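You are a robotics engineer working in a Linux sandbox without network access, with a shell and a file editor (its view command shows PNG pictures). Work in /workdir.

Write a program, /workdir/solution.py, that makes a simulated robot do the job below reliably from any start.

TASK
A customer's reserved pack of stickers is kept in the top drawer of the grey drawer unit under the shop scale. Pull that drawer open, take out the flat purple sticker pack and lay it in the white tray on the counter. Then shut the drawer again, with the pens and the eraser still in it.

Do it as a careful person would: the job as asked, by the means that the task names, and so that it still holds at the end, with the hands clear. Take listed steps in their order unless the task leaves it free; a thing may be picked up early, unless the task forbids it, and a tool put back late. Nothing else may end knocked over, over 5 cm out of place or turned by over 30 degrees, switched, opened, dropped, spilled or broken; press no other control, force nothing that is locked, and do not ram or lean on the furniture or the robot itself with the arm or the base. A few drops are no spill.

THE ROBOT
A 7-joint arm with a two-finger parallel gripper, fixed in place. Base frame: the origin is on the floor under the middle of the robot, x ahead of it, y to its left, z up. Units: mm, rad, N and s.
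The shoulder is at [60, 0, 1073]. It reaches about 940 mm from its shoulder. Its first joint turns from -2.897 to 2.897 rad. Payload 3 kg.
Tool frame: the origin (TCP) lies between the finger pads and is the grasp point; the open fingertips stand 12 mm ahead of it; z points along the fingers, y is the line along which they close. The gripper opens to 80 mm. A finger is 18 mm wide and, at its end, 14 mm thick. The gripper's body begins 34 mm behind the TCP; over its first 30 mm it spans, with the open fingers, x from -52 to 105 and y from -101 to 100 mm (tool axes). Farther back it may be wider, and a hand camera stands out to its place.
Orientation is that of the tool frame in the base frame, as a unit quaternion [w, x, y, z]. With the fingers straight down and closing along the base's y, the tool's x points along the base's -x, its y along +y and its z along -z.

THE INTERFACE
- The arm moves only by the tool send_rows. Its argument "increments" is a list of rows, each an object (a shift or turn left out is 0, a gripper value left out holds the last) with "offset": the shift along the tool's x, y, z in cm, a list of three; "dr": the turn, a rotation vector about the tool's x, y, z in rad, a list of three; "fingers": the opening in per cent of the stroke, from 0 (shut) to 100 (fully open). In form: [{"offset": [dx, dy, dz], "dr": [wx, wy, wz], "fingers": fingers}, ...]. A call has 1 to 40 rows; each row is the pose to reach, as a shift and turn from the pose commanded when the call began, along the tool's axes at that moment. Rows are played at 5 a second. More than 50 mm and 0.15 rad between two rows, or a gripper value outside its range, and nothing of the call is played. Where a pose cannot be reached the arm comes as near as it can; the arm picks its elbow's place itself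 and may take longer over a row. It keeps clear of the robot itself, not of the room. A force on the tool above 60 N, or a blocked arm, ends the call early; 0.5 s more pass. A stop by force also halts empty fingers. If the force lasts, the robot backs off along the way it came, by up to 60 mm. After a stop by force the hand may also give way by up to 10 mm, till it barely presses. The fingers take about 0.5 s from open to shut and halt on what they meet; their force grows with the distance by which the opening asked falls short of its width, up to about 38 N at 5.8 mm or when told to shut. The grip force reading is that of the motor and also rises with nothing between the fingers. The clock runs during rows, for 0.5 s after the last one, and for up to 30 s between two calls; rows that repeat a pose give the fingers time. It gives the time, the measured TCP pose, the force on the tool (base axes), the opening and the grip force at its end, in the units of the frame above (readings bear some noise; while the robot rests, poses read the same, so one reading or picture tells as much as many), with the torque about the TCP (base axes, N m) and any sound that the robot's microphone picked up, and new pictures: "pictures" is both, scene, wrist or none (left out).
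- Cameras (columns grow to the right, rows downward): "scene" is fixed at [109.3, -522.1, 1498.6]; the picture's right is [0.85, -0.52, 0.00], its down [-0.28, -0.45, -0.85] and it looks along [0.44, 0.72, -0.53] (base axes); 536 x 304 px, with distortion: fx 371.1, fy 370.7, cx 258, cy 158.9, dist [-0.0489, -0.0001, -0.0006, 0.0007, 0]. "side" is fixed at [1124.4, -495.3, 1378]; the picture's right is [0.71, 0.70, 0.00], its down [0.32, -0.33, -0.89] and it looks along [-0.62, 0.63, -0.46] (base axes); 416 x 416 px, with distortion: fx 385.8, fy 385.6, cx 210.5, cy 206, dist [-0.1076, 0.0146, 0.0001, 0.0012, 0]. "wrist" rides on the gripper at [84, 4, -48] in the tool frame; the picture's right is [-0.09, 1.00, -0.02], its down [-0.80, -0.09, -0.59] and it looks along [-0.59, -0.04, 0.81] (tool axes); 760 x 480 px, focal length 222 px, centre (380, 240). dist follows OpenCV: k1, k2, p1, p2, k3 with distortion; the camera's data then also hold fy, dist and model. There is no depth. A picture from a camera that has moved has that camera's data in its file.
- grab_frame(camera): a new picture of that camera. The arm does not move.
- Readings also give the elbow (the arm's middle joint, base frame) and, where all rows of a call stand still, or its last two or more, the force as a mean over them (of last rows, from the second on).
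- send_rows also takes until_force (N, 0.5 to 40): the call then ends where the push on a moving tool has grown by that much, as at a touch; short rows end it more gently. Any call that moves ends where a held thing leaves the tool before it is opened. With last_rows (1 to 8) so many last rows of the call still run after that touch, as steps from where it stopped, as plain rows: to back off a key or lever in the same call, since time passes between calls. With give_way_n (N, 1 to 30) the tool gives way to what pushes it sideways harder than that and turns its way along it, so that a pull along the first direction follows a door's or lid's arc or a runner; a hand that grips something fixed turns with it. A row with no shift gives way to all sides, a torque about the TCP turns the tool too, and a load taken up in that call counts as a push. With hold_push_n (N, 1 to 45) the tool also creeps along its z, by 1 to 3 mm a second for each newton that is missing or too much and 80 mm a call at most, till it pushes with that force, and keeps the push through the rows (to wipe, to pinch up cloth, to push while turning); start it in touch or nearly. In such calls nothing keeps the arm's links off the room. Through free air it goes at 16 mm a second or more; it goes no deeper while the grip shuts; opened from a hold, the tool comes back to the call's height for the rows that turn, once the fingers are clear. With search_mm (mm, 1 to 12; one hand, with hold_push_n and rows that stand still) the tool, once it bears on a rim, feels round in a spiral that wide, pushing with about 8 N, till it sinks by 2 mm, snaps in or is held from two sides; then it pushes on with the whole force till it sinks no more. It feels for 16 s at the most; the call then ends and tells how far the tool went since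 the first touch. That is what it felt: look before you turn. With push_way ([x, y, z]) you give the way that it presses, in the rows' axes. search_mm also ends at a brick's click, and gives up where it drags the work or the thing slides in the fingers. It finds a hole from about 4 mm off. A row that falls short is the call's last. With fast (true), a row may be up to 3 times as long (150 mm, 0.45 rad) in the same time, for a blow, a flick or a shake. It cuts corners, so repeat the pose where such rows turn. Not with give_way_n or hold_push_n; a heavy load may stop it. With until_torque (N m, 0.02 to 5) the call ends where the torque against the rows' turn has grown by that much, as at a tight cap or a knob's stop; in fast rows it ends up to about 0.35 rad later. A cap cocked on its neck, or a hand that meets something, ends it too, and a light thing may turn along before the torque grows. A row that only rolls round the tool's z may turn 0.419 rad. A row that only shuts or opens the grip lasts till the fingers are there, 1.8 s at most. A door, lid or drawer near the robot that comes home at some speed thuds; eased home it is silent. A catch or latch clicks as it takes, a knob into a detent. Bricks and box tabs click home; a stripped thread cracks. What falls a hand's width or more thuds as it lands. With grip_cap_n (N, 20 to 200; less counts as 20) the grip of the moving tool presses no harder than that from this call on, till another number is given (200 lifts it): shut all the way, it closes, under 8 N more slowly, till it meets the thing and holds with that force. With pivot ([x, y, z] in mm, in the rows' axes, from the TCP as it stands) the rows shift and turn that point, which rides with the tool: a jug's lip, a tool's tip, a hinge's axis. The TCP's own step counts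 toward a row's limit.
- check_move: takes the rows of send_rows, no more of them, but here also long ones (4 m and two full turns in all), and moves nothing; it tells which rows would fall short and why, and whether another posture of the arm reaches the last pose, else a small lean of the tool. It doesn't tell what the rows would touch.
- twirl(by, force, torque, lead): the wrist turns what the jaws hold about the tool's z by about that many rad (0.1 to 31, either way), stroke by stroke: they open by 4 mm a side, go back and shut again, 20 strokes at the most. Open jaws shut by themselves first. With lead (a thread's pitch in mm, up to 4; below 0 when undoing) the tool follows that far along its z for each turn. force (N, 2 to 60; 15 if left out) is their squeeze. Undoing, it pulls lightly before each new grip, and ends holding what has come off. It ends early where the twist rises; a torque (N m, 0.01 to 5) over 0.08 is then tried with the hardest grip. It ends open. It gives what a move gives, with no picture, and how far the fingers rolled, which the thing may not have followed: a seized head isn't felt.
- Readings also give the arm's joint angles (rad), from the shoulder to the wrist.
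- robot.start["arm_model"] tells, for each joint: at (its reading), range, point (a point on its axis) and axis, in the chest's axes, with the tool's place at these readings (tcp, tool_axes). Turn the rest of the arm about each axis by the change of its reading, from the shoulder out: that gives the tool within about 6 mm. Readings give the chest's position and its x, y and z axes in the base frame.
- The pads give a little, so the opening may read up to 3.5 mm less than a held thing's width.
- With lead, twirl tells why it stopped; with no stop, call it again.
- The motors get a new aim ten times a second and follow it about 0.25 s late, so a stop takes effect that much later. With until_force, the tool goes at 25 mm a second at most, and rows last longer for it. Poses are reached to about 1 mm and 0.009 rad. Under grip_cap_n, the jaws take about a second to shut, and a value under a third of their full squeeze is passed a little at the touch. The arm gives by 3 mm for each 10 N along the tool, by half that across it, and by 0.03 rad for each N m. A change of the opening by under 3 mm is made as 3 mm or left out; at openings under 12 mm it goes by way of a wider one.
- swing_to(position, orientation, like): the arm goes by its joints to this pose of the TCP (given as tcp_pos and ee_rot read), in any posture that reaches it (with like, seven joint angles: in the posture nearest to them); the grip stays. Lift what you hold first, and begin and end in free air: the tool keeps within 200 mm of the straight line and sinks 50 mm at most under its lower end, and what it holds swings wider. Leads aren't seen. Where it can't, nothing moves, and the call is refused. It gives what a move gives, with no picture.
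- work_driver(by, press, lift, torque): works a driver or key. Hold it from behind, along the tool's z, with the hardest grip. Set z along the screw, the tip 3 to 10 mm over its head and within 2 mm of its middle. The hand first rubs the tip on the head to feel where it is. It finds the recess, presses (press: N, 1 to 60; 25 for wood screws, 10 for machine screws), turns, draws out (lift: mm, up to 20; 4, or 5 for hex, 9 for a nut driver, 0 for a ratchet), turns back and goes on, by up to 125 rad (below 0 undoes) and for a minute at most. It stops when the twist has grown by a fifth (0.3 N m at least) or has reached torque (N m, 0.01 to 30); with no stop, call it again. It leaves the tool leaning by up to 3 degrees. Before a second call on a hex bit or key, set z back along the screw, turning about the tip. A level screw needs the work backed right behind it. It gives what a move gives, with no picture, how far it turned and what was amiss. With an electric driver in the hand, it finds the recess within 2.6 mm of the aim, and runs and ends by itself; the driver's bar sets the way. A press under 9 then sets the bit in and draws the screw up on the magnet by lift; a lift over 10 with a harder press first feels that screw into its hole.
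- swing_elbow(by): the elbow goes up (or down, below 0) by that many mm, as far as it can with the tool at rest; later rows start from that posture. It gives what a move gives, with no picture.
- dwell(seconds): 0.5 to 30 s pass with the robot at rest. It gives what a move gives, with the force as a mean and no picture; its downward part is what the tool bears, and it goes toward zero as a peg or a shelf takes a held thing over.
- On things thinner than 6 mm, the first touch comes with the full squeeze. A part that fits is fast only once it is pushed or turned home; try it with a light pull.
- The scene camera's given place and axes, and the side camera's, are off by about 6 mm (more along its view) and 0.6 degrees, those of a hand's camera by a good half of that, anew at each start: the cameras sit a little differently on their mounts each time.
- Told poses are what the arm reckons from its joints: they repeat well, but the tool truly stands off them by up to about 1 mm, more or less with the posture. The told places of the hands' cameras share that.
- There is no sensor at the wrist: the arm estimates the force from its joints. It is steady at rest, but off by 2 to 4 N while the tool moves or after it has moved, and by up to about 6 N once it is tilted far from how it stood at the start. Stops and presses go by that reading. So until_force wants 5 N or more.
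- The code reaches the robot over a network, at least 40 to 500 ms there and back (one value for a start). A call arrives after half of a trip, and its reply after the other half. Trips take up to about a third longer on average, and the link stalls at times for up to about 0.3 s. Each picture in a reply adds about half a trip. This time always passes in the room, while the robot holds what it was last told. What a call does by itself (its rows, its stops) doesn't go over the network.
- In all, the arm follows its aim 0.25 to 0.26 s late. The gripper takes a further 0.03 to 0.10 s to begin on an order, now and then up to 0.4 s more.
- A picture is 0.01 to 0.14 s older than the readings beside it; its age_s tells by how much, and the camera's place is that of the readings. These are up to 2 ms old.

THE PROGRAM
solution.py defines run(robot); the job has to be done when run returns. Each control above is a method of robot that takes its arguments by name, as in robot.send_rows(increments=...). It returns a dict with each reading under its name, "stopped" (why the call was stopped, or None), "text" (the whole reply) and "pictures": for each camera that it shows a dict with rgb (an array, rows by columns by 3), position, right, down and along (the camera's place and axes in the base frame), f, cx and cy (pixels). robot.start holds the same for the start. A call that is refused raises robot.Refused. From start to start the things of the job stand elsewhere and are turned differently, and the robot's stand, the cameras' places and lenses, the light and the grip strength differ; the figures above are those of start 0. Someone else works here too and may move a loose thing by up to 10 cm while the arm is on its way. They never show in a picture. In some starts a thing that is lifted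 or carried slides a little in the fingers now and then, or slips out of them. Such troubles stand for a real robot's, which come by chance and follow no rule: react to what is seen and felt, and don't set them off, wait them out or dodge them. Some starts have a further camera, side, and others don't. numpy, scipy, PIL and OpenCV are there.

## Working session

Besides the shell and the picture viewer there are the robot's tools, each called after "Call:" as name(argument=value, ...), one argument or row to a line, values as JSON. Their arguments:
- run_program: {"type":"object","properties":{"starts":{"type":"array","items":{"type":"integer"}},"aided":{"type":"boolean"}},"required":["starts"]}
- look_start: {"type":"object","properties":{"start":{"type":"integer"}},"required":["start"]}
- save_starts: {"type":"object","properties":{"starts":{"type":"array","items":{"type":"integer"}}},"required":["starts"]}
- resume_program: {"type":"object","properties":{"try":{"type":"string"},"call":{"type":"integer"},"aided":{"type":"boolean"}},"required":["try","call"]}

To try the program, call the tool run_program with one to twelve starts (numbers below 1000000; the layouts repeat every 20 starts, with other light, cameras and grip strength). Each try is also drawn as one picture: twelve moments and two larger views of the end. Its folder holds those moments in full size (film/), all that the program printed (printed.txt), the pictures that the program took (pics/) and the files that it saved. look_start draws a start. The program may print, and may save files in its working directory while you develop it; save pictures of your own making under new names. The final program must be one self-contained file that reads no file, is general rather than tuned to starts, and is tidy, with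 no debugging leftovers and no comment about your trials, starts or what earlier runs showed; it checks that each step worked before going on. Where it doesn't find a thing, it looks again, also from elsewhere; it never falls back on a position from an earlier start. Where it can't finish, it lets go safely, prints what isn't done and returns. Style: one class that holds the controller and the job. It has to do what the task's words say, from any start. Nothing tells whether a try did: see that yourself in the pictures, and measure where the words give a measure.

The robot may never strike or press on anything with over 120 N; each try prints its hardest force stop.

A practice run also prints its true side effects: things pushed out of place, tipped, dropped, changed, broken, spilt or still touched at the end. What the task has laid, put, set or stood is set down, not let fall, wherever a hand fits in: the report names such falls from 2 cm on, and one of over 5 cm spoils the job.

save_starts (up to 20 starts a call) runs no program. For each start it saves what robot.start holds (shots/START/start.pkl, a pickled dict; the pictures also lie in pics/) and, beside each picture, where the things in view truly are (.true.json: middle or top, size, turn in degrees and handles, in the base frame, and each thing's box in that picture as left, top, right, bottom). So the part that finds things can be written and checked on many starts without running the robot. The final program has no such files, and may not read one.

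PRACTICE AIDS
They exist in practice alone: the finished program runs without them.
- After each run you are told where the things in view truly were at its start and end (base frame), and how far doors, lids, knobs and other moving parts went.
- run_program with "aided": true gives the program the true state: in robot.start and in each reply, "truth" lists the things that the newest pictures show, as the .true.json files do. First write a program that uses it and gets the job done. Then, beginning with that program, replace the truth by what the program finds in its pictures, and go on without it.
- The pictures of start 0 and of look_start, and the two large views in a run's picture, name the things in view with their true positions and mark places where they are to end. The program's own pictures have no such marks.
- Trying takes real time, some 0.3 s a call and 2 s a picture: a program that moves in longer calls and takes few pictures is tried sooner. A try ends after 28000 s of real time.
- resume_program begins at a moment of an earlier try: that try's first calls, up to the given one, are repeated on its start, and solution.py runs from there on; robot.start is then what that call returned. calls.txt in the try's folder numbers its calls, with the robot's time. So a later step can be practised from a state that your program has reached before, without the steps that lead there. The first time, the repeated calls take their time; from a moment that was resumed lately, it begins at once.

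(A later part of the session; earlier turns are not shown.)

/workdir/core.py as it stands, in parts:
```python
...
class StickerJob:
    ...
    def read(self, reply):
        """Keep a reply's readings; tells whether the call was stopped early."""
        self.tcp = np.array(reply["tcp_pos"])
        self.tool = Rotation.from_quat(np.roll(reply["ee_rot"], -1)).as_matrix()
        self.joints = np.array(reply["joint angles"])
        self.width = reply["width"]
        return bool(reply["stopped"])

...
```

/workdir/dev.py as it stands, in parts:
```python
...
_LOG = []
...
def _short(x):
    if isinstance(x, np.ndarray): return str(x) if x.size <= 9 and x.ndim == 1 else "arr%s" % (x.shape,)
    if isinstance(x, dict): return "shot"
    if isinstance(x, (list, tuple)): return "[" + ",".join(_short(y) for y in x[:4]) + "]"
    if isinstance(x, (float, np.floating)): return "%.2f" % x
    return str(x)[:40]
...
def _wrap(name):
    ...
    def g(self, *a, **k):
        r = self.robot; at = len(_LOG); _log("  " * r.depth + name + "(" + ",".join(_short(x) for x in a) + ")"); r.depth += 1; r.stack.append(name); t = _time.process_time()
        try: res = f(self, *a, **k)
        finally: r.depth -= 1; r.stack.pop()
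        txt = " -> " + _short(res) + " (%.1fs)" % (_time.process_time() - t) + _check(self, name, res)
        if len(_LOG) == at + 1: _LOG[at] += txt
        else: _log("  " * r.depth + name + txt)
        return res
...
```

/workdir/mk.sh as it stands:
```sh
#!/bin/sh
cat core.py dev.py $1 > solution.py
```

```bash
cd /workdir && cut -c1-250 runs/006_start0/log.txt
```

```text
#1 send_rows 3  t=1 b [ 540.  -112.7 1182.1] w 79.9 F [0.0, 0.1, 0.0] q [-0.19 -0.22 -0.04  2.03 -0.01  1.33 -0.23]  
find_unit()
  #2 send_rows 1  t=2 b [ 539.4 -112.4 1192.6] w 79.9 F [1.1, 0.5, -0.4] q [-0.19 -0.22 -0.04  2.   -0.01  1.36 -0.23]  
  look([ 381.37  -75.31 1353.  ],[ 673.43 -143.86  873.  ],-0.23)
    route([-0.26 -0.47  0.01  1.95  0.01  1.52 -0.02]) -> [[-0.26 -0.47  0.01  1.95  0.01  1.52 -0.02]] (0.0s)
    #3 swing_to   t=4 b [ 468.1 -100.6 1316.9] w 79.9 F [0.4, 0.9, -1.5] q [-0.25 -0.47  0.01  1.95  0.    1.52 -0.01] dq 0.01 
    #4 snap 0 lens [ 86.28   6.76 -53.61] 
  look -> [shot] (0.1s)
  look([ 378.19   87.95 1223.  ],[667.37 167.81 743.  ],0.27)
    route([ 0.24 -0.52  0.01  2.34  0.01  1.19 -0.02]) -> [[ 0.24 -0.52  0.01  2.34  0.01  1.19 -0.02]] (0.0s)
    #5 swing_to   t=6 b [ 469.8  106.3 1181.8] w 79.9 F [0.1, 1.4, 0.6] q [ 0.23 -0.52  0.02  2.33  0.01  1.19 -0.02] dq 0.01 
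    #6 snap 1 lens [ 86.24   6.76 -53.45] 
  look -> [shot] (0.1s)
  look([ 297.14  229.7  1353.  ],[512.62 438.42 873.  ],0.77)
    route([ 0.73 -0.47  0.01  1.96  0.01  1.51 -0.02]) -> [[ 0.73 -0.47  0.01  1.96  0.01  1.51 -0.02]] (0.0s)
    #7 swing_to   t=9 b [ 368.2  289.7 1311.8] w 79.9 F [0.4, -0.7, -0.1] q [ 0.71 -0.47  0.03  1.96  0.02  1.51 -0.03] dq 0.02 
    #8 snap 2 lens [ 86.2    6.76 -53.39] 
  look -> [shot] (0.1s)
  top_handle([shot,shot,shot])
    search([shot,shot,shot],[glint,arr(24, 2),arr(24, 2),0.70],[glint,arr(24, 2),arr(24, 2),0.70],arr(191, 4),[10,10,8,0.04]) -> [[[741.35  50.79 812.68  -0.8 ],0.65],[[739.61  52.12 813.43  -0.8 ],0.65],[[760.15  56.2  784.51  -0.79],0.45],[[712.49 
  top_handle -> [739.61  52.12 813.43  -0.8 ] (0.2s)
  place_unit([shot,shot,shot],[739.61  52.12 813.43  -0.8 ]) -> None (0.0s) opening 91.5 TRUE now 94.7 home [-12.7   9.4 -13.4] yaw 0.0
  look([ 667.87  -17.55 1143.43],[739.61  52.12 773.43],0.77)
    route([ 0.07  0.46  0.    1.4  -0.1   1.41 -0.67]) -> [[ 0.07  0.46  0.    1.4  -0.1   1.41 -0.67]] (0.0s)
    #9 swing_to   t=13 u [114.6   7.1 264.1] w 79.9 F [-0.5, 0.3, -0.3] q [ 0.09  0.46 -0.02  1.39 -0.1   1.41 -0.68] dq 0.02 
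    #10 snap 3 lens [ 86.18   6.76 -53.48] 
  look -> [shot] (0.1s)
  look([ 645.52  -95.02 1053.43],[739.61  52.12 773.43],0.77)
    route([-0.08  0.34  0.    1.79  0.12  0.93 -0.91]) -> [[-0.08  0.34  0.    1.79  0.12  0.93 -0.91]] (0.0s)
    #11 swing_to   t=15 u [170.1  47.4 197.9] w 79.9 F [0.7, 0.3, -1.0] q [-0.08  0.34  0.    1.79  0.12  0.93 -0.91] dq 0.00 
    #12 snap 4 lens [ 86.16   6.76 -53.58] 
  look -> [shot] (0.1s)
  look([ 595.72 -115.5   963.43],[739.61  52.12 773.43],0.77)
    route([-0.11  0.26 -0.01  2.13  0.67  0.57 -1.42]) -> [[-0.11  0.26 -0.01  2.13  0.67  0.57 -1.42]] (0.0s)
    #13 swing_to   t=17 u [211.3  26.7 138. ] w 79.9 F [1.5, 1.6, -1.1] q [-0.13  0.26  0.01  2.13  0.66  0.56 -1.42] dq 0.02 
    #14 snap 5 lens [ 86.14   6.76 -53.54] 
  look -> [shot] (0.1s)
  top_handle([shot,shot,shot])
    search([shot,shot,shot],[glint,arr(24, 2),arr(24, 2),0.70],[glint,arr(24, 2),arr(24, 2),0.70],arr(110, 4),[10,10,8,0.04]) -> [[[751.13  51.45 802.2   -0.8 ],0.97],[[733.68  31.64 838.63  -0.81],0.37],[[696.01  -8.42 859.5   -0.81],0.32],[[720.54 
  top_handle -> [751.13  51.45 802.2   -0.8 ] (0.1s)
  place_unit([shot,shot,shot],[751.13  51.45 802.2   -0.8 ]) -> None (0.0s) opening 88.6 TRUE now 94.7 home [-7.9  0.6 -2.2] yaw 0.2
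find_unit -> [shot,shot,shot] (0.9s)
find_tray([shot,shot,shot])
  tray_in([shot,shot,shot])
    search([shot],[light,arr(44, 2),arr(44, 2),0.25],[light,arr(264, 2),arr(264, 2),0.20],arr(28386, 4),[10,10,5,0.08],2) -> [[[616.38 538.26 934.33   2.07],0.60],[[625.5  502.79 927.99   0.53],0.52]] (0.2s)
    search([shot],[light,arr(44, 2),arr(44, 2),0.25],[light,arr(264, 2),arr(264, 2),0.20],arr(28386, 4),[10,10,5,0.08],2) -> [[[623.83 545.57 924.5    2.08],0.94],[[609.23 496.13 924.41   0.52],0.56]] (0.2s)
    search([shot],[light,arr(44, 2),arr(44, 2),0.25],[light,arr(264, 2),arr(264, 2),0.20],arr(28386, 4),[10,10,5,0.08],2) -> [[[621.21 544.34 922.83   2.08],0.91],[[562.28 545.38 934.5    0.52],0.55]] (0.2s)
  tray_in -> [[623.83 545.57 924.5    2.08],[621.21 544.34 922.83   2.08],[616.38 538.26 934.33   2.07]] (0.6s)
  look_down([623.83 545.57 924.5 ],320)
    look([ 491.29  417.32 1244.5 ],[623.83 545.57 924.5 ],0.77)
      route([ 0.75  0.38  0.01  1.24 -0.    1.41 -0.01]) -> [[ 0.75  0.38  0.01  1.24 -0.    1.41 -0.01]] (0.0s)
      #15 swing_to   t=22 u [  -9.1 -184.2  271.7] w 79.9 F [-0.5, 1.4, 0.0] q [ 0.29  0.32  0.03  1.69  0.32  0.99 -0.71] dq 0.02 
      #16 swing_to   t=24 u [ -69.5 -436.9  398. ] w 79.9 F [-0.2, 0.1, -1.0] q [ 0.73  0.38  0.04  1.24 -0.01  1.41 -0.  ] dq 0.02 
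      #17 snap 6 lens [ 86.16   6.75 -53.58] 
    look -> [shot] (0.1s)
  look_down -> [shot] (0.1s)
  refit_tray([shot],[623.83 545.57 924.5    2.08])
    search([shot],[light,arr(44, 2),arr(44, 2),0.25],[light,arr(264, 2),arr(264, 2),0.20],arr(14112, 4),[8,8,5,0.05]) -> [[[624.19 548.36 922.15   2.08],0.99],[[634.66 557.46 908.02   2.16],0.64],[[603.43 562.33 913.08   1.62],0.44]] (0.2s)
  refit_tray -> True (0.2s) ERR [-3.8 -0.6] yaw -0.0
find_tray -> None (0.8s)
slide_drawer(handle,445.00)
  plan_slide(handle,445.00) -> [445.00,[[816.26 114.29 801.72],arr(3, 3)],arr(27, 7)] (1.0s)
  take_hold(handle,[[816.26 114.29 801.72],arr(3, 3)],arr(27, 7))
    #18 send_rows 3  t=28 u [ -69.2 -437.   397.9] w 50.0 F [1.0, -0.5, 1.0] q [ 0.73  0.38  0.04  1.25 -0.01  1.41 -0.  ]  
    route([-0.18  0.74  0.03  1.96  2.06  1.07 -1.18]) -> [[ 0.21  0.46 -0.11  1.6   0.93  1.67 -0.16],[ 0.03  0.5  -0.23  1.84  1.09  1.04 -1.31],[-0.18  0.74  0.03  1.96  2.06  1.07 -1.18]] (1.0s)
    #19 swing_to   t=31 u [  48.4 -221.6  258.7] w 50.0 F [2.7, 1.7, 1.0] q [ 0.19  0.46 -0.08  1.6   0.92  1.67 -0.15] dq 0.03 
    #20 swing_to   t=34 u [159.3  20.2 124.6] w 50.0 F [0.5, 2.0, -0.4] q [ 0.04  0.5  -0.25  1.84  1.1   1.04 -1.32] dq 0.02 
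    #21 swing_to   t=36 u [130.3   0.5  10.1] w 50.0 F [2.3, 4.0, -1.6] q [-0.17  0.74  0.01  1.96  2.07  1.08 -1.18] dq 0.02 
    #22 send_rows 9 {'until_force': 10} t=39 u [86.7 -0.4 -0.7] w 50.0 F [0.6, 2.4, -0.8] q [-0.12  0.81  0.04  1.84  2.11  1.02 -1.16]  
    #23 send_rows 3 {'grip_cap_n': 200, 'give_way_n': 4} t=40 u [87.3 -0.3 -1.8] w 11.6 F [-0.3, 2.4, -0.9] q [-0.12  0.82  0.04  1.84  2.1   1.02 -1.16]  
  take_hold -> True (1.0s)
  shift_drawer(445.00,40)
    #24 send_rows 36 {'until_force': 40, 'give_way_n': 8} t=48 u [265.2  -0.   -0.6] w 11.6 F [3.9, 2.1, -3.0] q [-0.32  0.66 -0.09  2.17  1.88  1.28 -1.24]  
    #25 send_rows 36 {'until_force': 40, 'give_way_n': 8} t=57 u [442.4   0.3  -0.8] w 11.6 F [0.5, 5.9, -11.5] q [-0.53  0.64 -0.27  2.27  1.57  1.49 -1.31]  
  shift_drawer -> False (0.0s) opening 443.6
  let_go()
    #26 send_rows 3  t=59 u [442.4  -0.4  -0.7] w 49.6 F [1.7, 3.5, -0.5] q [-0.53  0.64 -0.27  2.27  1.57  1.49 -1.31]  
    #27 send_rows 5  t=61 u [487.5   0.6  13. ] w 49.6 F [0.7, 4.3, -0.7] q [-0.59  0.61 -0.33  2.28  1.48  1.54 -1.31]  
  let_go -> None (0.0s)
slide_drawer -> True (2.0s) opening 443.6
#28 send_rows 3  t=63 u [487.5   0.6  13. ] w 79.6 F [1.1, 4.3, -0.7] q [-0.59  0.61 -0.33  2.28  1.48  1.54 -1.31]  
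find_pack()
  look_down([680.28 -17.31 764.88],380,0.00)
    look([ 630.3   -15.91 1144.88],[680.28 -17.31 764.88],-0.03)
      route([-0.04  0.48  0.    1.35 -0.    1.59 -0.01]) -> [[-0.52  0.49 -0.35  1.91  0.55  1.13 -0.43],[-0.33  0.43 -0.14  1.58  0.32  1.1   0.13],[-0.04  0.48  0.    1.35 -0.    1.59 -0.01]] (1.0s)
      #29 swing_to   t=66 u [586.7 122.2  76.5] w 79.6 F [0.2, 1.6, 0.8] q [-0.52  0.49 -0.34  1.91  0.55  1.12 -0.43] dq 0.01 
      #30 swing_to   t=68 u [353.2 191.5 241.6] w 79.6 F [1.5, 1.2, -0.4] q [-0.33  0.43 -0.15  1.58  0.33  1.1   0.13] dq 0.01 
      #31 swing_to   t=70 u [180.4  17.1 267.5] w 79.6 F [0.4, -0.1, 0.1] q [-0.04  0.48  0.    1.36 -0.01  1.59 -0.01] dq 0.01 
      #32 snap 7 lens [ 86.18   6.75 -53.59] 
    look -> [shot] (1.1s)
  look_down -> [shot] (1.1s)
  update_opening([shot],60) -> False (0.0s) opening 443.6 TRUE now 450.0 home [-8.2  1.4 -0.9] yaw -0.1
  pack_in([shot],arr(36432, 4))
    search([shot],[purple,arr(20, 2),arr(20, 2),0.10],[purple,arr(192, 2),arr(192, 2),0.12],arr(36432, 4),[5,5,0,0.07]) -> [[[622.09 -67.35 771.88  -0.08],0.54],[[577.02 -63.48 771.88  -0.09],0.39],[[659.01 -70.14 771.88  -0.08],0.38]] (0.2s)
  pack_in -> [618.1  -67.05 771.88  -0.08] (0.2s) ERR [-1.4  3.8] dz 1 yaw 2.7 u[267.  -8. -29.]
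find_pack -> [618.1  -67.05 771.88  -0.08] (1.2s)
pick([618.1  -67.05 771.88  -0.08])
  plan_grasp([618.1  -67.05 771.88  -0.08],[]) -> [[634.05 -68.25 777.88  -0.08],-16.00,0.00] (0.1s)
  route([-0.12  0.31  0.01  2.11 -0.    0.72 -0.04]) -> [[-0.12  0.31  0.01  2.11 -0.    0.72 -0.04]] (0.0s)
  #33 swing_to   t=74 u [255.5   4.2 107.6] w 79.6 F [0.5, 0.0, -0.3] q [-0.09  0.31 -0.03  2.11  0.01  0.73 -0.04] dq 0.03 
  #34 snap 8 lens [ 86.2    6.75 -53.58] 
  pack_in([shot],arr(15309, 4))
    search([shot],[purple,arr(20, 2),arr(20, 2),0.10],[purple,arr(192, 2),arr(192, 2),0.12],arr(15309, 4),[5,5,0,0.07]) -> [[[621.05 -69.18 771.88  -0.08],0.75],[[574.87 -64.47 771.88  -0.12],0.60],[[658.98 -72.47 771.88  -0.07],0.51]] (0.1s)
  pack_in -> [617.06 -68.85 771.88  -0.08] (0.1s) ERR [-2.2  1.9] dz 1 yaw 2.2 u[269.  -7. -29.]
  plan_grasp([617.06 -68.85 771.88  -0.08],[shot]) -> [[633.01 -70.19 777.88  -0.08],-16.00,0.00] (0.0s)
  #35 send_rows 1 {'until_force': 12} t=76 u [258.2   6.1 106. ] w 79.6 F [0.4, 1.8, -1.0] q [-0.1   0.31 -0.03  2.11  0.02  0.72 -0.06]  
  #36 snap 9 lens [ 86.22   6.76 -53.59] 
  pack_in([shot],arr(15309, 4))
    search([shot],[purple,arr(20, 2),arr(20, 2),0.10],[purple,arr(192, 2),arr(192, 2),0.12],arr(15309, 4),[5,5,0,0.07]) -> [[[621.24 -69.2  771.88  -0.08],0.74],[[575.15 -64.68 771.88  -0.11],0.60],[[661.47 -72.44 771.88  -0.07],0.50]] (0.1s)
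  pack_in -> [617.26 -68.88 771.88  -0.08] (0.1s) ERR [-2.   1.9] dz 1 yaw 2.3 u[268.  -7. -29.]
  #37 send_rows 21 {'until_force': 8} t=82 u [257.8   5.4   2.1] w 79.6 F [0.7, 0.6, -0.2] q [-0.1   0.53 -0.02  2.11  0.02  0.51 -0.05]  
  #38 send_rows 19 {'until_force': 5} t=86 u [258.2   5.  -24.8] w 79.6 F [0.2, -0.4, 0.4] q [-0.12  0.59  0.    2.09  0.    0.46 -0.04]  STOP stopped in row 16: the force on the tool changed by as much as was asked; the commanded pose now lies on th
  #39 send_rows 1  t=87 u [258.3   4.8 -23.5] w 79.6 F [-0.3, 0.4, -0.9] q [-0.12  0.58  0.    2.09 -0.    0.46 -0.04]  
  #40 send_rows 3 {'grip_cap_n': 22} t=89 u [258.3   4.7 -23.7] w 58.8 F [-0.2, 0.3, -0.9] q [-0.12  0.58  0.    2.09 -0.    0.46 -0.04]  
pick -> [-16.00,0.00] (0.5s)
place(-16.00,0.00)
  #41 send_rows 24  t=95 u [258.    5.  166.1] w 58.8 F [0.1, 1.7, -0.5] q [-0.12  0.21 -0.    2.09 -0.    0.85 -0.04]  
  carry([[700.23 238.57 966.2 ],[684.11 334.31 966.2 ],[607.69 557.51 966.2 ]],2.08,0.00)
    #42 send_rows 38  t=103 u [-161.5 -462.5  163.4] w 58.8 F [1.0, -0.4, -2.3] q [ 0.57  0.98  0.45  0.9  -0.38  1.33 -1.15]  
  carry -> True (0.0s)
  #43 snap 10 lens [ 86.22   6.76 -53.59] tray 0.40
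  track_tray()
    #44 send_rows 9  t=106 u [-161.7 -462.2  188.6] w 58.8 F [-0.7, 0.4, -2.1] q [ 0.54  0.99  0.55  0.84 -0.45  1.4  -1.93]  
    #45 snap 11 lens [ 86.22   6.76 -53.59] tray 0.32
    #46 send_rows 16  t=111 u [-161.6 -462.7  188.2] w 58.8 F [0.0, 2.3, -1.3] q [ 0.64  0.95  0.32  0.84 -0.27  1.38 -0.4 ]  
    #47 snap 12 lens [ 86.22   6.76 -53.59] tray 0.53
    #48 send_rows 8  t=114 u [-161.7 -462.3  188.6] w 58.8 F [0.7, 1.0, -1.0] q [ 0.59  0.98  0.42  0.82 -0.35  1.4  -1.16]  
    #49 snap 13 lens [ 86.22   6.76 -53.59] tray 0.48
    #50 send_rows 6  t=116 u [-162.  -462.2  163.1] w 58.8 F [-0.4, 0.4, 0.3] q [ 0.58  0.98  0.42  0.88 -0.35  1.34 -1.16]  
    refit_tray([shot,shot,shot],[624.19 548.36 924.2    2.08])
      search([shot,shot,shot],[light,arr(44, 2),arr(44, 2),0.25],[light,arr(264, 2),arr(264, 2),0.20],arr(14112, 4),[8,8,5,0.05]) -> [[[630.27 567.42 911.84   2.08],0.88],[[586.4  555.18 915.54   3.65],0.48],[[611.61 512.85 921.12   2.97],0.36]] (0.4
    refit_tray -> True (0.4s) ERR [ 2.3 18.4] yaw 0.2
  track_tray -> True (0.6s)
  #51 send_rows 1  t=118 u [-161.7 -462.6  165.6] w 58.8 F [0.7, 0.0, -1.4] q [ 0.58  0.98  0.42  0.88 -0.35  1.35 -1.16]  
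  carry([[603.6  553.64 966.2 ]],2.08,0.00)
    #52 send_rows 2  t=119 u [-154.6 -463.2  165.3] w 58.8 F [0.3, 1.2, -0.2] q [ 0.56  0.93  0.43  0.99 -0.35  1.29 -1.15]  
  carry -> True (0.0s)
  #53 snap 14 lens [ 86.22   6.76 -53.59] tray -0.05
  track_tray()
    #54 send_rows 9  t=122 u [-154.8 -463.4  190.3] w 58.8 F [-0.5, 1.8, -1.1] q [ 0.52  0.93  0.54  0.94 -0.43  1.36 -1.93]  
    #55 snap 15 lens [ 86.22   6.76 -53.59] tray 0.22
    #56 send_rows 16  t=127 u [-154.4 -463.6  189.6] w 58.8 F [0.7, 1.8, 0.3] q [ 0.61  0.9   0.35  0.95 -0.28  1.33 -0.39]  
    #57 snap 16 lens [ 86.22   6.76 -53.59] tray 0.59
    #58 send_rows 8  t=130 u [-154.3 -462.4  191.2] w 58.8 F [1.2, 0.6, -1.3] q [ 0.56  0.92  0.46  0.93 -0.36  1.36 -1.15]  
    #59 snap 17 lens [ 86.22   6.76 -53.59] tray 0.23
    #60 send_rows 6  t=133 u [-154.2 -463.5  165.6] w 58.8 F [1.1, 1.5, -1.5] q [ 0.55  0.93  0.45  0.98 -0.37  1.3  -1.15]  
    refit_tray([shot,shot,shot],[630.27 567.42 922.88   2.08])
      search([shot,shot,shot],[light,arr(44, 2),arr(44, 2),0.25],[light,arr(264, 2),arr(264, 2),0.20],arr(14112, 4),[8,8,5,0.05]) -> [[[626.17 547.72 921.81   2.07],0.84],[[575.76 565.78 920.38   3.63],0.58],[[597.5  524.45 932.49   1.05],0.29]] (0.3
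    refit_tray -> True (0.3s) ERR [-1.8 -1.3] yaw -0.2
  track_tray -> True (0.5s)
  #61 send_rows 1  t=134 u [-154.2 -463.5  165.3] w 58.8 F [1.1, 1.7, -1.7] q [ 0.55  0.93  0.45  0.98 -0.37  1.3  -1.15]  
  carry([[609.7  556.93 966.2 ]],2.07,0.00)
    #62 send_rows 2  t=135 u [-161.8 -462.1  164.2] w 58.8 F [1.4, -0.4, 0.4] q [ 0.57  0.98  0.44  0.9  -0.38  1.33 -1.15]  
  carry -> True (0.0s)
  #63 snap 18 lens [ 86.22   6.76 -53.59] tray 0.68
  #64 send_rows 19 {'until_force': 5} t=140 u [-163.  -461.5  122.7] w 58.8 F [-0.3, 1.1, -1.1] q [ 0.57  1.01  0.43  0.95 -0.39  1.25 -1.15]  STOP stopped in row 17: the force on the tool changed by as much as was asked; the commanded pose now lies 
  #65 send_rows 3  t=142 u [-162.3 -461.5  123. ] w 79.6 F [0.3, 0.5, -1.5] q [ 0.57  1.    0.43  0.95 -0.39  1.25 -1.14]  
  #66 send_rows 4  t=143 u [-162.1 -461.3  158.8] w 79.6 F [1.2, 1.1, 0.2] q [ 0.57  0.98  0.43  0.91 -0.38  1.32 -1.15]  
  #67 send_rows 6  t=146 u [-117.7 -459.5  258.5] w 79.6 F [0.3, 0.8, -0.3] q [ 0.48  0.7   0.48  1.14 -0.32  1.36 -1.15]  
place -> None (1.3s)
let_go() -> None (0.0s)
look_down([626.17 547.72 922.88],320)
  look([ 491.33  417.28 1242.88],[626.17 547.72 922.88],0.77)
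    route([ 0.75  0.38  0.01  1.26 -0.    1.4  -0.01]) -> [[ 0.75  0.38  0.01  1.26 -0.    1.4  -0.01]] (0.0s)
    #68 swing_to   t=148 u [ -71.  -437.2  398.2] w 79.6 F [0.3, 1.4, -0.8] q [ 0.74  0.38  0.02  1.25 -0.01  1.4  -0.  ] dq 0.01 
    #69 snap 19 lens [ 86.2    6.75 -53.58] 
  look -> [shot] (0.1s)
look_down -> [shot] (0.1s)
refit_tray([shot],[626.17 547.72 922.88   2.07])
  search([shot],[light,arr(44, 2),arr(44, 2),0.25],[light,arr(264, 2),arr(264, 2),0.20],arr(14112, 4),[8,8,5,0.05]) -> [[[622.49 557.73 916.36   2.08],0.86],[[622.57 557.68 916.25   2.08],0.86],[[630.7  539.03 919.51   2.08],0.76]] (0.2s)
refit_tray -> True (0.2s) ERR [-5.5  8.7] yaw 0.1
pack_in([shot],arr(70758, 4))
  search([shot],[purple,arr(20, 2),arr(20, 2),0.10],[purple,arr(192, 2),arr(192, 2),0.12],arr(70758, 4),[5,5,0,0.07]) -> [[[610.3  546.3  914.88   2.11],0.57],[[591.51 577.28 914.88   2.09],0.42],[[262.19 661.8  914.88   2.31],0.37]] (0.2s)
pack_in -> [612.35 542.86 914.88   2.11] (0.2s) ERR [0.9 6. ] dz 1 yaw 1.7 u[-153. -450.  114.]
shut_drawer()
  plan_slide(handle,0.00) -> [0.00,[[816.26 114.29 800.4 ],arr(3, 3)],arr(33, 7)] (1.3s)
  slide_drawer(handle,0.00)
    plan_slide(handle,0.00) -> [0.00,[[816.26 114.29 800.4 ],arr(3, 3)],arr(33, 7)] (1.4s)
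    take_hold(handle,[[816.26 114.29 800.4 ],arr(3, 3)],arr(33, 7))
      #70 send_rows 3  t=154 u [ -71.  -437.2  398.1] w 49.6 F [0.4, 1.4, -0.9] q [ 0.74  0.38  0.02  1.25 -0.01  1.4  -0.  ]  
      route([-0.91  0.58 -0.    2.29  1.4   1.37 -1.3 ]) -> [[ 0.04  0.31 -0.08  1.53  0.88  1.55 -0.68],[-0.48  0.25 -0.26  1.85  1.17  1.34 -1.07],[-0.91  0.58 -0.    2.29  1.4   1.37 -1.3 ]] (0.9s)
      #71 swing_to   t=158 u [  74.3 -105.8  370.1] w 49.6 F [1.3, 1.5, 0.8] q [ 0.03  0.31 -0.07  1.52  0.88  1.55 -0.67] dq 0.01 
      #72 swing_to   t=161 u [407.5 153.3 304.3] w 49.6 F [-0.2, 3.0, -0.9] q [-0.48  0.25 -0.26  1.85  1.17  1.34 -1.07] dq 0.00 
      #73 swing_to   t=163 u [485.3  -0.1  10.3] w 49.6 F [-0.3, 5.0, -0.7] q [-0.9   0.58 -0.01  2.29  1.4   1.37 -1.3 ] dq 0.01 
      #74 send_rows 9 {'until_force': 10} t=166 u [441.9   1.1  -0.2] w 49.6 F [0.9, 3.3, -1.6] q [-0.85  0.61  0.05  2.29  1.5   1.31 -1.32]  
      #75 send_rows 3 {'grip_cap_n': 200, 'give_way_n': 4} t=168 u [441.7   1.   -0.7] w 11.6 F [0.1, 2.9, -1.1] q [-0.85  0.61  0.05  2.29  1.5   1.31 -1.32]  
    take_hold -> True (1.0s)
    shift_drawer(20.00,40)
      #76 send_rows 29 {'until_force': 40, 'give_way_n': 8} t=175 u [300.1   0.9  -0.5] w 11.6 F [-0.5, 2.4, -1.6] q [-0.68  0.66  0.2   2.21  1.75  1.15 -1.31]  
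      #77 send_rows 29 {'until_force': 40, 'give_way_n': 8} t=181 u [158.8   0.5  -0.6] w 11.6 F [-0.1, 4.4, -1.8] q [-0.5   0.78  0.31  1.99  1.94  0.96 -1.28]  
      #78 send_rows 29 {'until_force': 40, 'give_way_n': 8} t=188 u [18.6  0.7 -0.7] w 11.6 F [-2.2, 5.6, 1.2] q [-0.28  0.97  0.35  1.61  1.98  0.77 -1.16]  
    shift_drawer -> False (0.0s) opening 20.5
    push_home()
      shift_drawer(-25,12)
        #79 send_rows 10 {'until_force': 12, 'give_way_n': 8} t=190 u [-7.9  0.6 -0.5] w 11.9 F [1.2, 5.7, -1.7] q [-0.24  1.01  0.35  1.52  1.97  0.73 -1.13]  STOP stopped in row 8: the force on the tool changed by as much as was asked; the commande
      shift_drawer -> True (0.0s) opening -6.1
    push_home -> None (0.0s)
    let_go()
      #80 send_rows 3  t=192 u [-8.4  0.6 -1.5] w 49.6 F [0.6, 3.5, -1.1] q [-0.24  1.02  0.35  1.51  1.97  0.73 -1.13]  
      #81 send_rows 5  t=194 u [34.6  1.   9.8] w 49.6 F [1.4, 3.5, -1.4] q [-0.31  0.92  0.35  1.67  1.98  0.79 -1.17]  
    let_go -> None (0.0s)
  slide_drawer -> True (2.4s) opening -6.1
  recheck_drawer()
    #82 send_rows 3  t=195 u [35.5  1.1  9.6] w 79.6 F [1.8, 4.7, -1.1] q [-0.31  0.92  0.35  1.68  1.97  0.79 -1.17]  
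    look_down([790.47  89.34 800.68],380,0.00)
      look([ 655.67   72.87 1180.68],[790.47  89.34 800.68],0.12)
        route([ 0.12  0.47 -0.02  1.26  0.01  1.48 -0.01]) -> [[-0.37  0.87  0.26  1.6   1.01  1.36 -1.02],[-0.11  0.59  0.16  1.46  0.74  1.31 -0.63],[ 0.12  0.47 -0.02  1.26  0.01  1.48 -0.01]] (1.0s)
        #83 swing_to   t=199 u [112.6 -55.6  47.6] w 79.6 F [1.6, 4.2, 0.2] q [-0.36  0.87  0.24  1.6   1.02  1.37 -1.03] dq 0.01 
        #84 swing_to   t=201 u [ 31.8 -68.9 218.7] w 79.6 F [1.3, 1.9, 0.8] q [-0.13  0.6   0.18  1.46  0.73  1.3  -0.62] dq 0.03 
        #85 swing_to   t=203 u [ 80.6 -27.1 320.6] w 79.6 F [0.1, 1.9, 0.4] q [ 0.15  0.48 -0.06  1.26  0.02  1.48 -0.02] dq 0.04 
        #86 snap 20 lens [ 86.18   6.75 -53.54] 
      look -> [shot] (1.1s)
    look_down -> [shot] (1.1s)
    update_opening([shot],300) -> True (0.0s) opening -6.1 TRUE now 0.0 home [-7.9  0.6 -0.7] yaw -0.1
  recheck_drawer -> None (1.1s)
shut_drawer -> None (4.8s)
```

View /workdir/runs/006_start0/film.png

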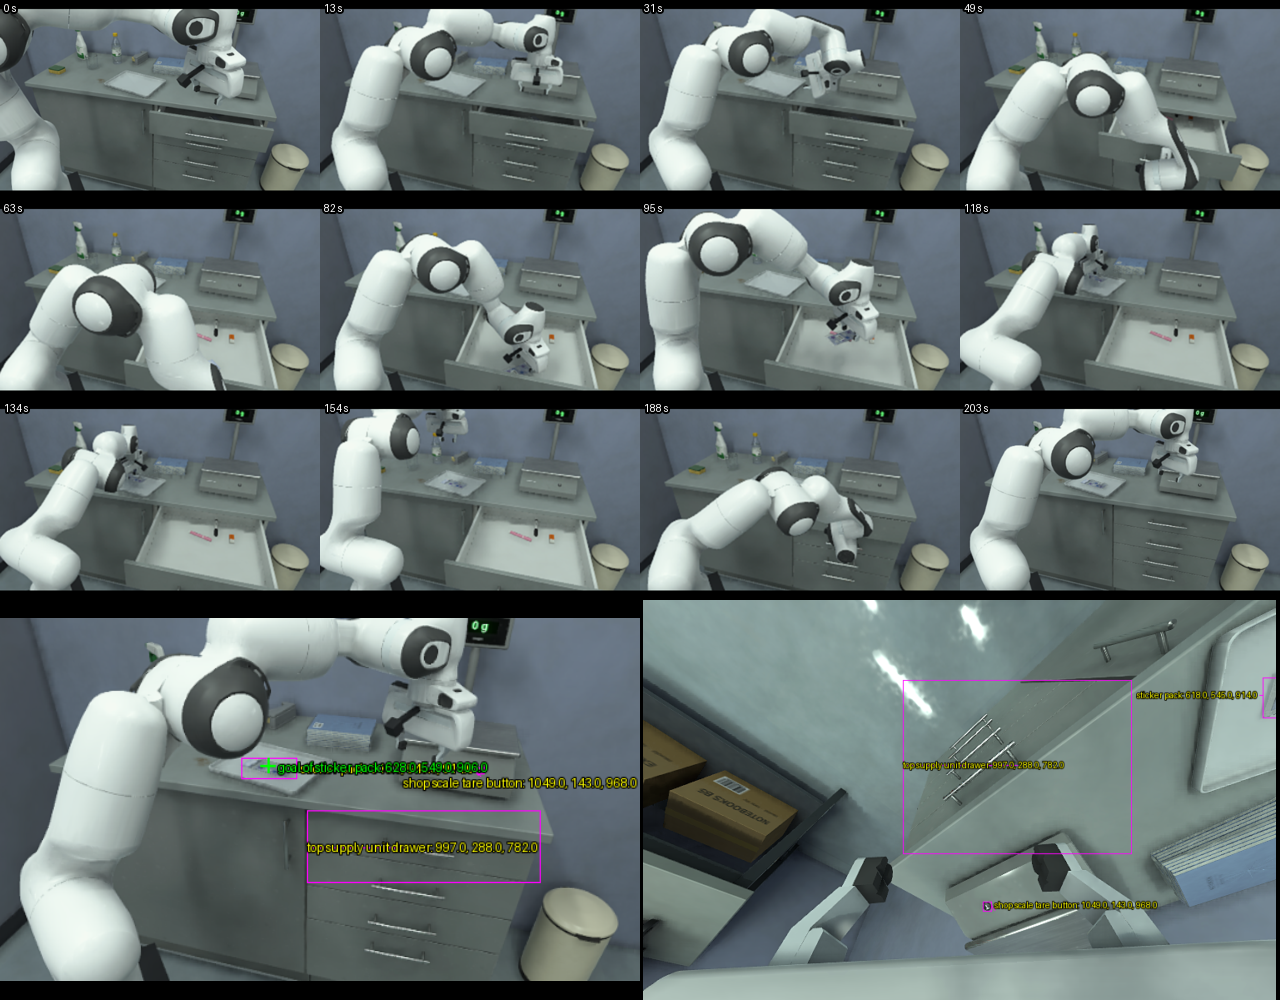

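```bash
cd /workdir && python - <<'E'
s=open('dev.py').read()
s=s.replace('''        txt = " -> " + _short(res)''','''        if name == "search": _LOG[at] = "  " * r.depth + "search " + a[1][0] + " " + " ".join("%.2f" % x[1] for x in res); return res
        if name == "route": _LOG[at] = "  " * r.depth + "route %s" % (res and len(res)); return res
        txt = " -> " + _short(res)''')
open('dev.py','w').write(s)
E
./mk.sh
```

```text
(no output)
```

Call:
run_program(
  starts=[1,2,3,4,5,6,7,8,9,10],
  aided=true,
)

```text
start 1: the program ran to its end; ended at 218 s after 87 calls; force stops 0; side effects: bag stickers was dropped, not set down; sticker pack was let fall 5 cm into its place; picture: runs/007_start1/film.png
truly, at the start (base frame, mm): top supply unit drawer middle [553.0, 751.0, 773.0], slid to 88.8 (shut 0.0, open 475.0); sticker pack middle [624.0, 654.0, 761.0], turned 119.0 degrees; weighing tray top [8.0, 774.0, 897.0], turned 100.0 degrees; weighing tray middle [8.0, 774.0, 903.0], turned 100.0 degrees
truly, at the end (base frame, mm): top supply unit drawer middle [555.0, 839.0, 773.0], slid to 0.0 (shut 0.0, open 475.0); sticker pack middle [16.0, 766.0, 905.0], turned -43.0 degrees; weighing tray top [8.0, 775.0, 897.0], turned 100.0 degrees; shop scale tare button middle [584.0, 785.0, 958.0], slid to -0.0 (shut 0.0, open 2.0)
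truly, parts that move: top supply unit drawer slides from 0 (shut) to 475 (open) mm: 88.8 at the start, 0 to 438.3 on the way, 0 at the end; shop scale tare button slides from 0 (shut) to 2 (open) mm: -0 at the start, -0 to -0 on the way, -0 at the end; second supply unit drawer slides from 0 (shut) to 475 (open) mm: 0 at the start, 0 to 0 on the way, 0 at the end; third supply unit drawer slides from 0 (shut) to 475 (open) mm: 0 at the start, 0 to 0 on the way, 0 at the end

start 2: the program ran to its end; ended at 180 s after 85 calls; force stops 0; side effects: none; picture: runs/007_start2/film.png
truly, at the start (base frame, mm): top supply unit drawer middle [830.0, -464.0, 773.0], slid to 55.1 (shut 0.0, open 475.0); sticker pack middle [874.0, -605.0, 761.0], turned 12.0 degrees; weighing tray top [760.0, -139.0, 897.0], turned -79.0 degrees
truly, at the end (base frame, mm): top supply unit drawer middle [884.0, -460.0, 773.0], slid to 0.0 (shut 0.0, open 475.0); sticker pack middle [758.0, -134.0, 905.0], turned 9.0 degrees; weighing tray top [760.0, -139.0, 897.0], turned -79.0 degrees; shop scale tare button middle [877.0, -651.0, 958.0], slid to -0.0 (shut 0.0, open 2.0); weighing tray middle [760.0, -139.0, 903.0], turned -79.0 degrees; shop scale middle [970.0, -526.0, 1104.0], turned -59.0 degrees
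truly, parts that move: top supply unit drawer slides from 0 (shut) to 475 (open) mm: 55.1 at the start, -0 to 449.5 on the way, 0 at the end; shop scale tare button slides from 0 (shut) to 2 (open) mm: -0 at the start, -0 to -0 on the way, -0 at the end; second supply unit drawer slides from 0 (shut) to 475 (open) mm: 0 at the start, 0 to 0 on the way, 0 at the end; third supply unit drawer slides from 0 (shut) to 475 (open) mm: 0 at the start, 0 to 0 on the way, 0 at the end

start 3: the program ran to its end; ended at 161 s after 67 calls; force stops 0; side effects: none; picture: runs/007_start3/film.png
truly, at the start (base frame, mm): top supply unit drawer middle [876.0, 482.0, 779.0], slid to 0.0 (shut 0.0, open 475.0); weighing tray top [552.0, 664.0, 903.0], turned 147.0 degrees
truly, at the end (base frame, mm): top supply unit drawer middle [876.0, 482.0, 779.0], slid to 0.0 (shut 0.0, open 475.0); sticker pack middle [518.0, 636.0, 911.0], turned -125.0 degrees; weighing tray top [553.0, 664.0, 903.0], turned 147.0 degrees; shop scale tare button middle [890.0, 396.0, 965.0], slid to -0.0 (shut 0.0, open 2.0); shop scale middle [1004.0, 502.0, 1110.0], turned -70.0 degrees; weighing tray middle [553.0, 664.0, 909.0], turned 147.0 degrees
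truly, parts that move: top supply unit drawer slides from 0 (shut) to 475 (open) mm: 0 at the start, 0 to 444.8 on the way, 0 at the end; shop scale tare button slides from 0 (shut) to 2 (open) mm: -0 at the start, -0 to -0 on the way, -0 at the end; second supply unit drawer slides from 0 (shut) to 475 (open) mm: 0 at the start, 0 to 0 on the way, 0 at the end; third supply unit drawer slides from 0 (shut) to 475 (open) mm: 0 at the start, 0 to 0 on the way, 0 at the end

start 4: the program ran to its end; ended at 201 s after 74 calls; force stops 0; side effects: none; picture: runs/007_start4/film.png
truly, at the start (base frame, mm): top supply unit drawer middle [811.0, 391.0, 776.0], slid to 83.9 (shut 0.0, open 475.0); sticker pack middle [745.0, 459.0, 764.0], turned 123.0 degrees; weighing tray top [388.0, 840.0, 900.0], turned 122.0 degrees
truly, at the end (base frame, mm): top supply unit drawer middle [877.0, 443.0, 776.0], slid to 0.0 (shut 0.0, open 475.0); sticker pack middle [435.0, 753.0, 908.0], turned -59.0 degrees; weighing tray top [389.0, 838.0, 900.0], turned 123.0 degrees; shop scale tare button middle [997.0, 277.0, 961.0], slid to -0.0 (shut 0.0, open 2.0); shop scale middle [1011.0, 432.0, 1107.0], turned -28.0 degrees
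truly, parts that move: top supply unit drawer slides from 0 (shut) to 475 (open) mm: 83.9 at the start, 0 to 447.2 on the way, 0 at the end; shop scale tare button slides from 0 (shut) to 2 (open) mm: -0 at the start, -0 to -0 on the way, -0 at the end; second supply unit drawer slides from 0 (shut) to 475 (open) mm: 0 at the start, 0 to 0 on the way, 0 at the end; third supply unit drawer slides from 0 (shut) to 475 (open) mm: 0 at the start, 0 to 0 on the way, 0 at the end

start 5: the program ran to its end; ended at 200 s after 87 calls; force stops 0; side effects: none; picture: runs/007_start5/film.png
truly, at the start (base frame, mm): top supply unit drawer middle [689.0, 617.0, 772.0], slid to 54.8 (shut 0.0, open 475.0); sticker pack middle [651.0, 537.0, 760.0], turned -177.0 degrees; weighing tray top [123.0, 565.0, 896.0], turned -142.0 degrees; weighing tray middle [123.0, 565.0, 902.0], turned -142.0 degrees; small notebook pack of five middle [408.0, 838.0, 938.0], turned -91.0 degrees; small notebook pack of five middle [404.0, 841.0, 908.0], turned -89.0 degrees
truly, at the end (base frame, mm): top supply unit drawer middle [689.0, 671.0, 772.0], slid to 0.2 (shut 0.0, open 475.0); sticker pack middle [118.0, 587.0, 904.0], turned -54.0 degrees; weighing tray top [123.0, 565.0, 896.0], turned -142.0 degrees
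truly, parts that move: top supply unit drawer slides from 0 (shut) to 475 (open) mm: 54.8 at the start, 0.2 to 446.5 on the way, 0.2 at the end; second supply unit drawer slides from 0 (shut) to 475 (open) mm: 0 at the start, 0 to 0 on the way, 0 at the end; third supply unit drawer slides from 0 (shut) to 475 (open) mm: 0 at the start, 0 to 0 on the way, 0 at the end; supply cupboard door turns from 0 (shut) to 108 (open) degrees: 0 at the start, 0 to 0 on the way, 0 at the end

start 6: the program ran to its end; ended at 184 s after 79 calls; force stops 0; side effects: none; picture: runs/007_start6/film.png
truly, at the start (base frame, mm): top supply unit drawer middle [786.0, 587.0, 777.0], slid to 0.0 (shut 0.0, open 475.0); weighing tray top [394.0, 787.0, 901.0], turned 41.0 degrees; weighing tray middle [394.0, 787.0, 907.0], turned 41.0 degrees
truly, at the end (base frame, mm): top supply unit drawer middle [786.0, 587.0, 777.0], slid to 0.0 (shut 0.0, open 475.0); sticker pack middle [384.0, 792.0, 909.0], turned 131.0 degrees; weighing tray top [394.0, 787.0, 901.0], turned 41.0 degrees; shop scale tare button middle [771.0, 528.0, 962.0], slid to -0.0 (shut 0.0, open 2.0); shop scale middle [911.0, 596.0, 1108.0], turned -87.0 degrees
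truly, parts that move: top supply unit drawer slides from 0 (shut) to 475 (open) mm: 0 at the start, 0 to 445.7 on the way, 0 at the end; shop scale tare button slides from 0 (shut) to 2 (open) mm: -0 at the start, -0 to -0 on the way, -0 at the end; second supply unit drawer slides from 0 (shut) to 475 (open) mm: 0 at the start, 0 to 0 on the way, 0 at the end; third supply unit drawer slides from 0 (shut) to 475 (open) mm: 0 at the start, 0 to 0 on the way, 0 at the end

start 7: the program ran to its end; ended at 252 s after 122 calls; force stops 0; side effects: none; picture: runs/007_start7/film.png
truly, at the start (base frame, mm): top supply unit drawer middle [829.0, -394.0, 780.0], slid to 0.0 (shut 0.0, open 475.0); weighing tray top [700.0, 34.0, 904.0], turned -99.0 degrees
truly, at the end (base frame, mm): top supply unit drawer middle [829.0, -394.0, 780.0], slid to 0.0 (shut 0.0, open 475.0); sticker pack middle [710.0, 36.0, 912.0], turned 171.0 degrees; weighing tray top [702.0, 34.0, 904.0], turned -99.0 degrees; shop scale tare button middle [823.0, -589.0, 965.0], slid to -0.0 (shut 0.0, open 2.0); shop scale middle [918.0, -466.0, 1111.0], turned -61.0 degrees
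truly, parts that move: top supply unit drawer slides from 0 (shut) to 475 (open) mm: 0 at the start, 0 to 444.6 on the way, 0 at the end; shop scale tare button slides from 0 (shut) to 2 (open) mm: -0 at the start, -0 to -0 on the way, -0 at the end; second supply unit drawer slides from 0 (shut) to 475 (open) mm: 0 at the start, 0 to 0 on the way, 0 at the end; third supply unit drawer slides from 0 (shut) to 475 (open) mm: 0 at the start, 0 to 0 on the way, 0 at the end
Not done: laying the sticker pack in the tray (no grasp takes the sticker pack from where it lies to the tray).

start 8: the program ran to its end; ended at 167 s after 67 calls; force stops 0; side effects: none; picture: runs/007_start8/film.png
truly, at the start (base frame, mm): top supply unit drawer middle [723.0, 555.0, 774.0], slid to 0.0 (shut 0.0, open 475.0); weighing tray top [293.0, 784.0, 898.0], turned -74.0 degrees
truly, at the end (base frame, mm): top supply unit drawer middle [723.0, 555.0, 774.0], slid to 0.0 (shut 0.0, open 475.0); weighing tray top [293.0, 784.0, 898.0], turned -74.0 degrees; shop scale tare button middle [872.0, 419.0, 960.0], slid to -0.0 (shut 0.0, open 2.0); shop scale middle [856.0, 574.0, 1105.0], turned -17.0 degrees
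truly, parts that move: top supply unit drawer slides from 0 (shut) to 475 (open) mm: 0 at the start, 0 to 390.3 on the way, 0 at the end; shop scale tare button slides from 0 (shut) to 2 (open) mm: -0 at the start, -0 to -0 on the way, -0 at the end; second supply unit drawer slides from 0 (shut) to 475 (open) mm: 0 at the start, 0 to 0 on the way, 0 at the end; third supply unit drawer slides from 0 (shut) to 475 (open) mm: 0 at the start, 0 to 0 on the way, 0 at the end

start 9: the program ran to its end; ended at 182 s after 88 calls; force stops 0; side effects: none; picture: runs/007_start9/film.png
truly, at the start (base frame, mm): top supply unit drawer middle [766.0, 272.0, 782.0], slid to 0.0 (shut 0.0, open 475.0); weighing tray top [369.0, 575.0, 906.0], turned 157.0 degrees; weighing tray middle [369.0, 575.0, 912.0], turned 157.0 degrees
truly, at the end (base frame, mm): top supply unit drawer middle [766.0, 272.0, 782.0], slid to 0.0 (shut 0.0, open 475.0); weighing tray top [370.0, 575.0, 906.0], turned 157.0 degrees; shop scale tare button middle [736.0, 207.0, 967.0], slid to -0.0 (shut 0.0, open 2.0); shop scale middle [880.0, 266.0, 1113.0], turned -91.0 degrees
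truly, parts that move: top supply unit drawer slides from 0 (shut) to 475 (open) mm: 0 at the start, 0 to 298.7 on the way, 0 at the end; shop scale tare button slides from 0 (shut) to 2 (open) mm: -0 at the start, -0 to -0 on the way, -0 at the end; second supply unit drawer slides from 0 (shut) to 475 (open) mm: 0 at the start, 0 to 0 on the way, 0 at the end; third supply unit drawer slides from 0 (shut) to 475 (open) mm: 0 at the start, 0 to 0 on the way, 0 at the end

start 10: the program ran to its end; ended at 182 s after 74 calls; force stops 0; side effects: none; picture: runs/007_start10/film.png
truly, at the start (base frame, mm): top supply unit drawer middle [688.0, 482.0, 779.0], slid to 39.8 (shut 0.0, open 475.0); weighing tray top [281.0, 776.0, 903.0], turned -57.0 degrees; weighing tray middle [281.0, 776.0, 909.0], turned -57.0 degrees
truly, at the end (base frame, mm): top supply unit drawer middle [715.0, 512.0, 779.0], slid to 0.0 (shut 0.0, open 475.0); sticker pack middle [262.0, 765.0, 911.0], turned -147.0 degrees; weighing tray top [281.0, 776.0, 903.0], turned -57.0 degrees; shop scale middle [849.0, 526.0, 1110.0], turned 13.0 degrees; shop scale tare button middle [941.0, 400.0, 964.0], slid to -0.0 (shut 0.0, open 2.0)
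truly, parts that move: top supply unit drawer slides from 0 (shut) to 475 (open) mm: 39.8 at the start, -0 to 359.8 on the way, 0 at the end; second supply unit drawer slides from 0 (shut) to 475 (open) mm: 0 at the start, 0 to 0 on the way, 0 at the end; third supply unit drawer slides from 0 (shut) to 475 (open) mm: 0 at the start, 0 to 0 on the way, 0 at the end; shop scale tare button slides from 0 (shut) to 2 (open) mm: -0 at the start, -0 to -0 on the way, -0 at the end
```

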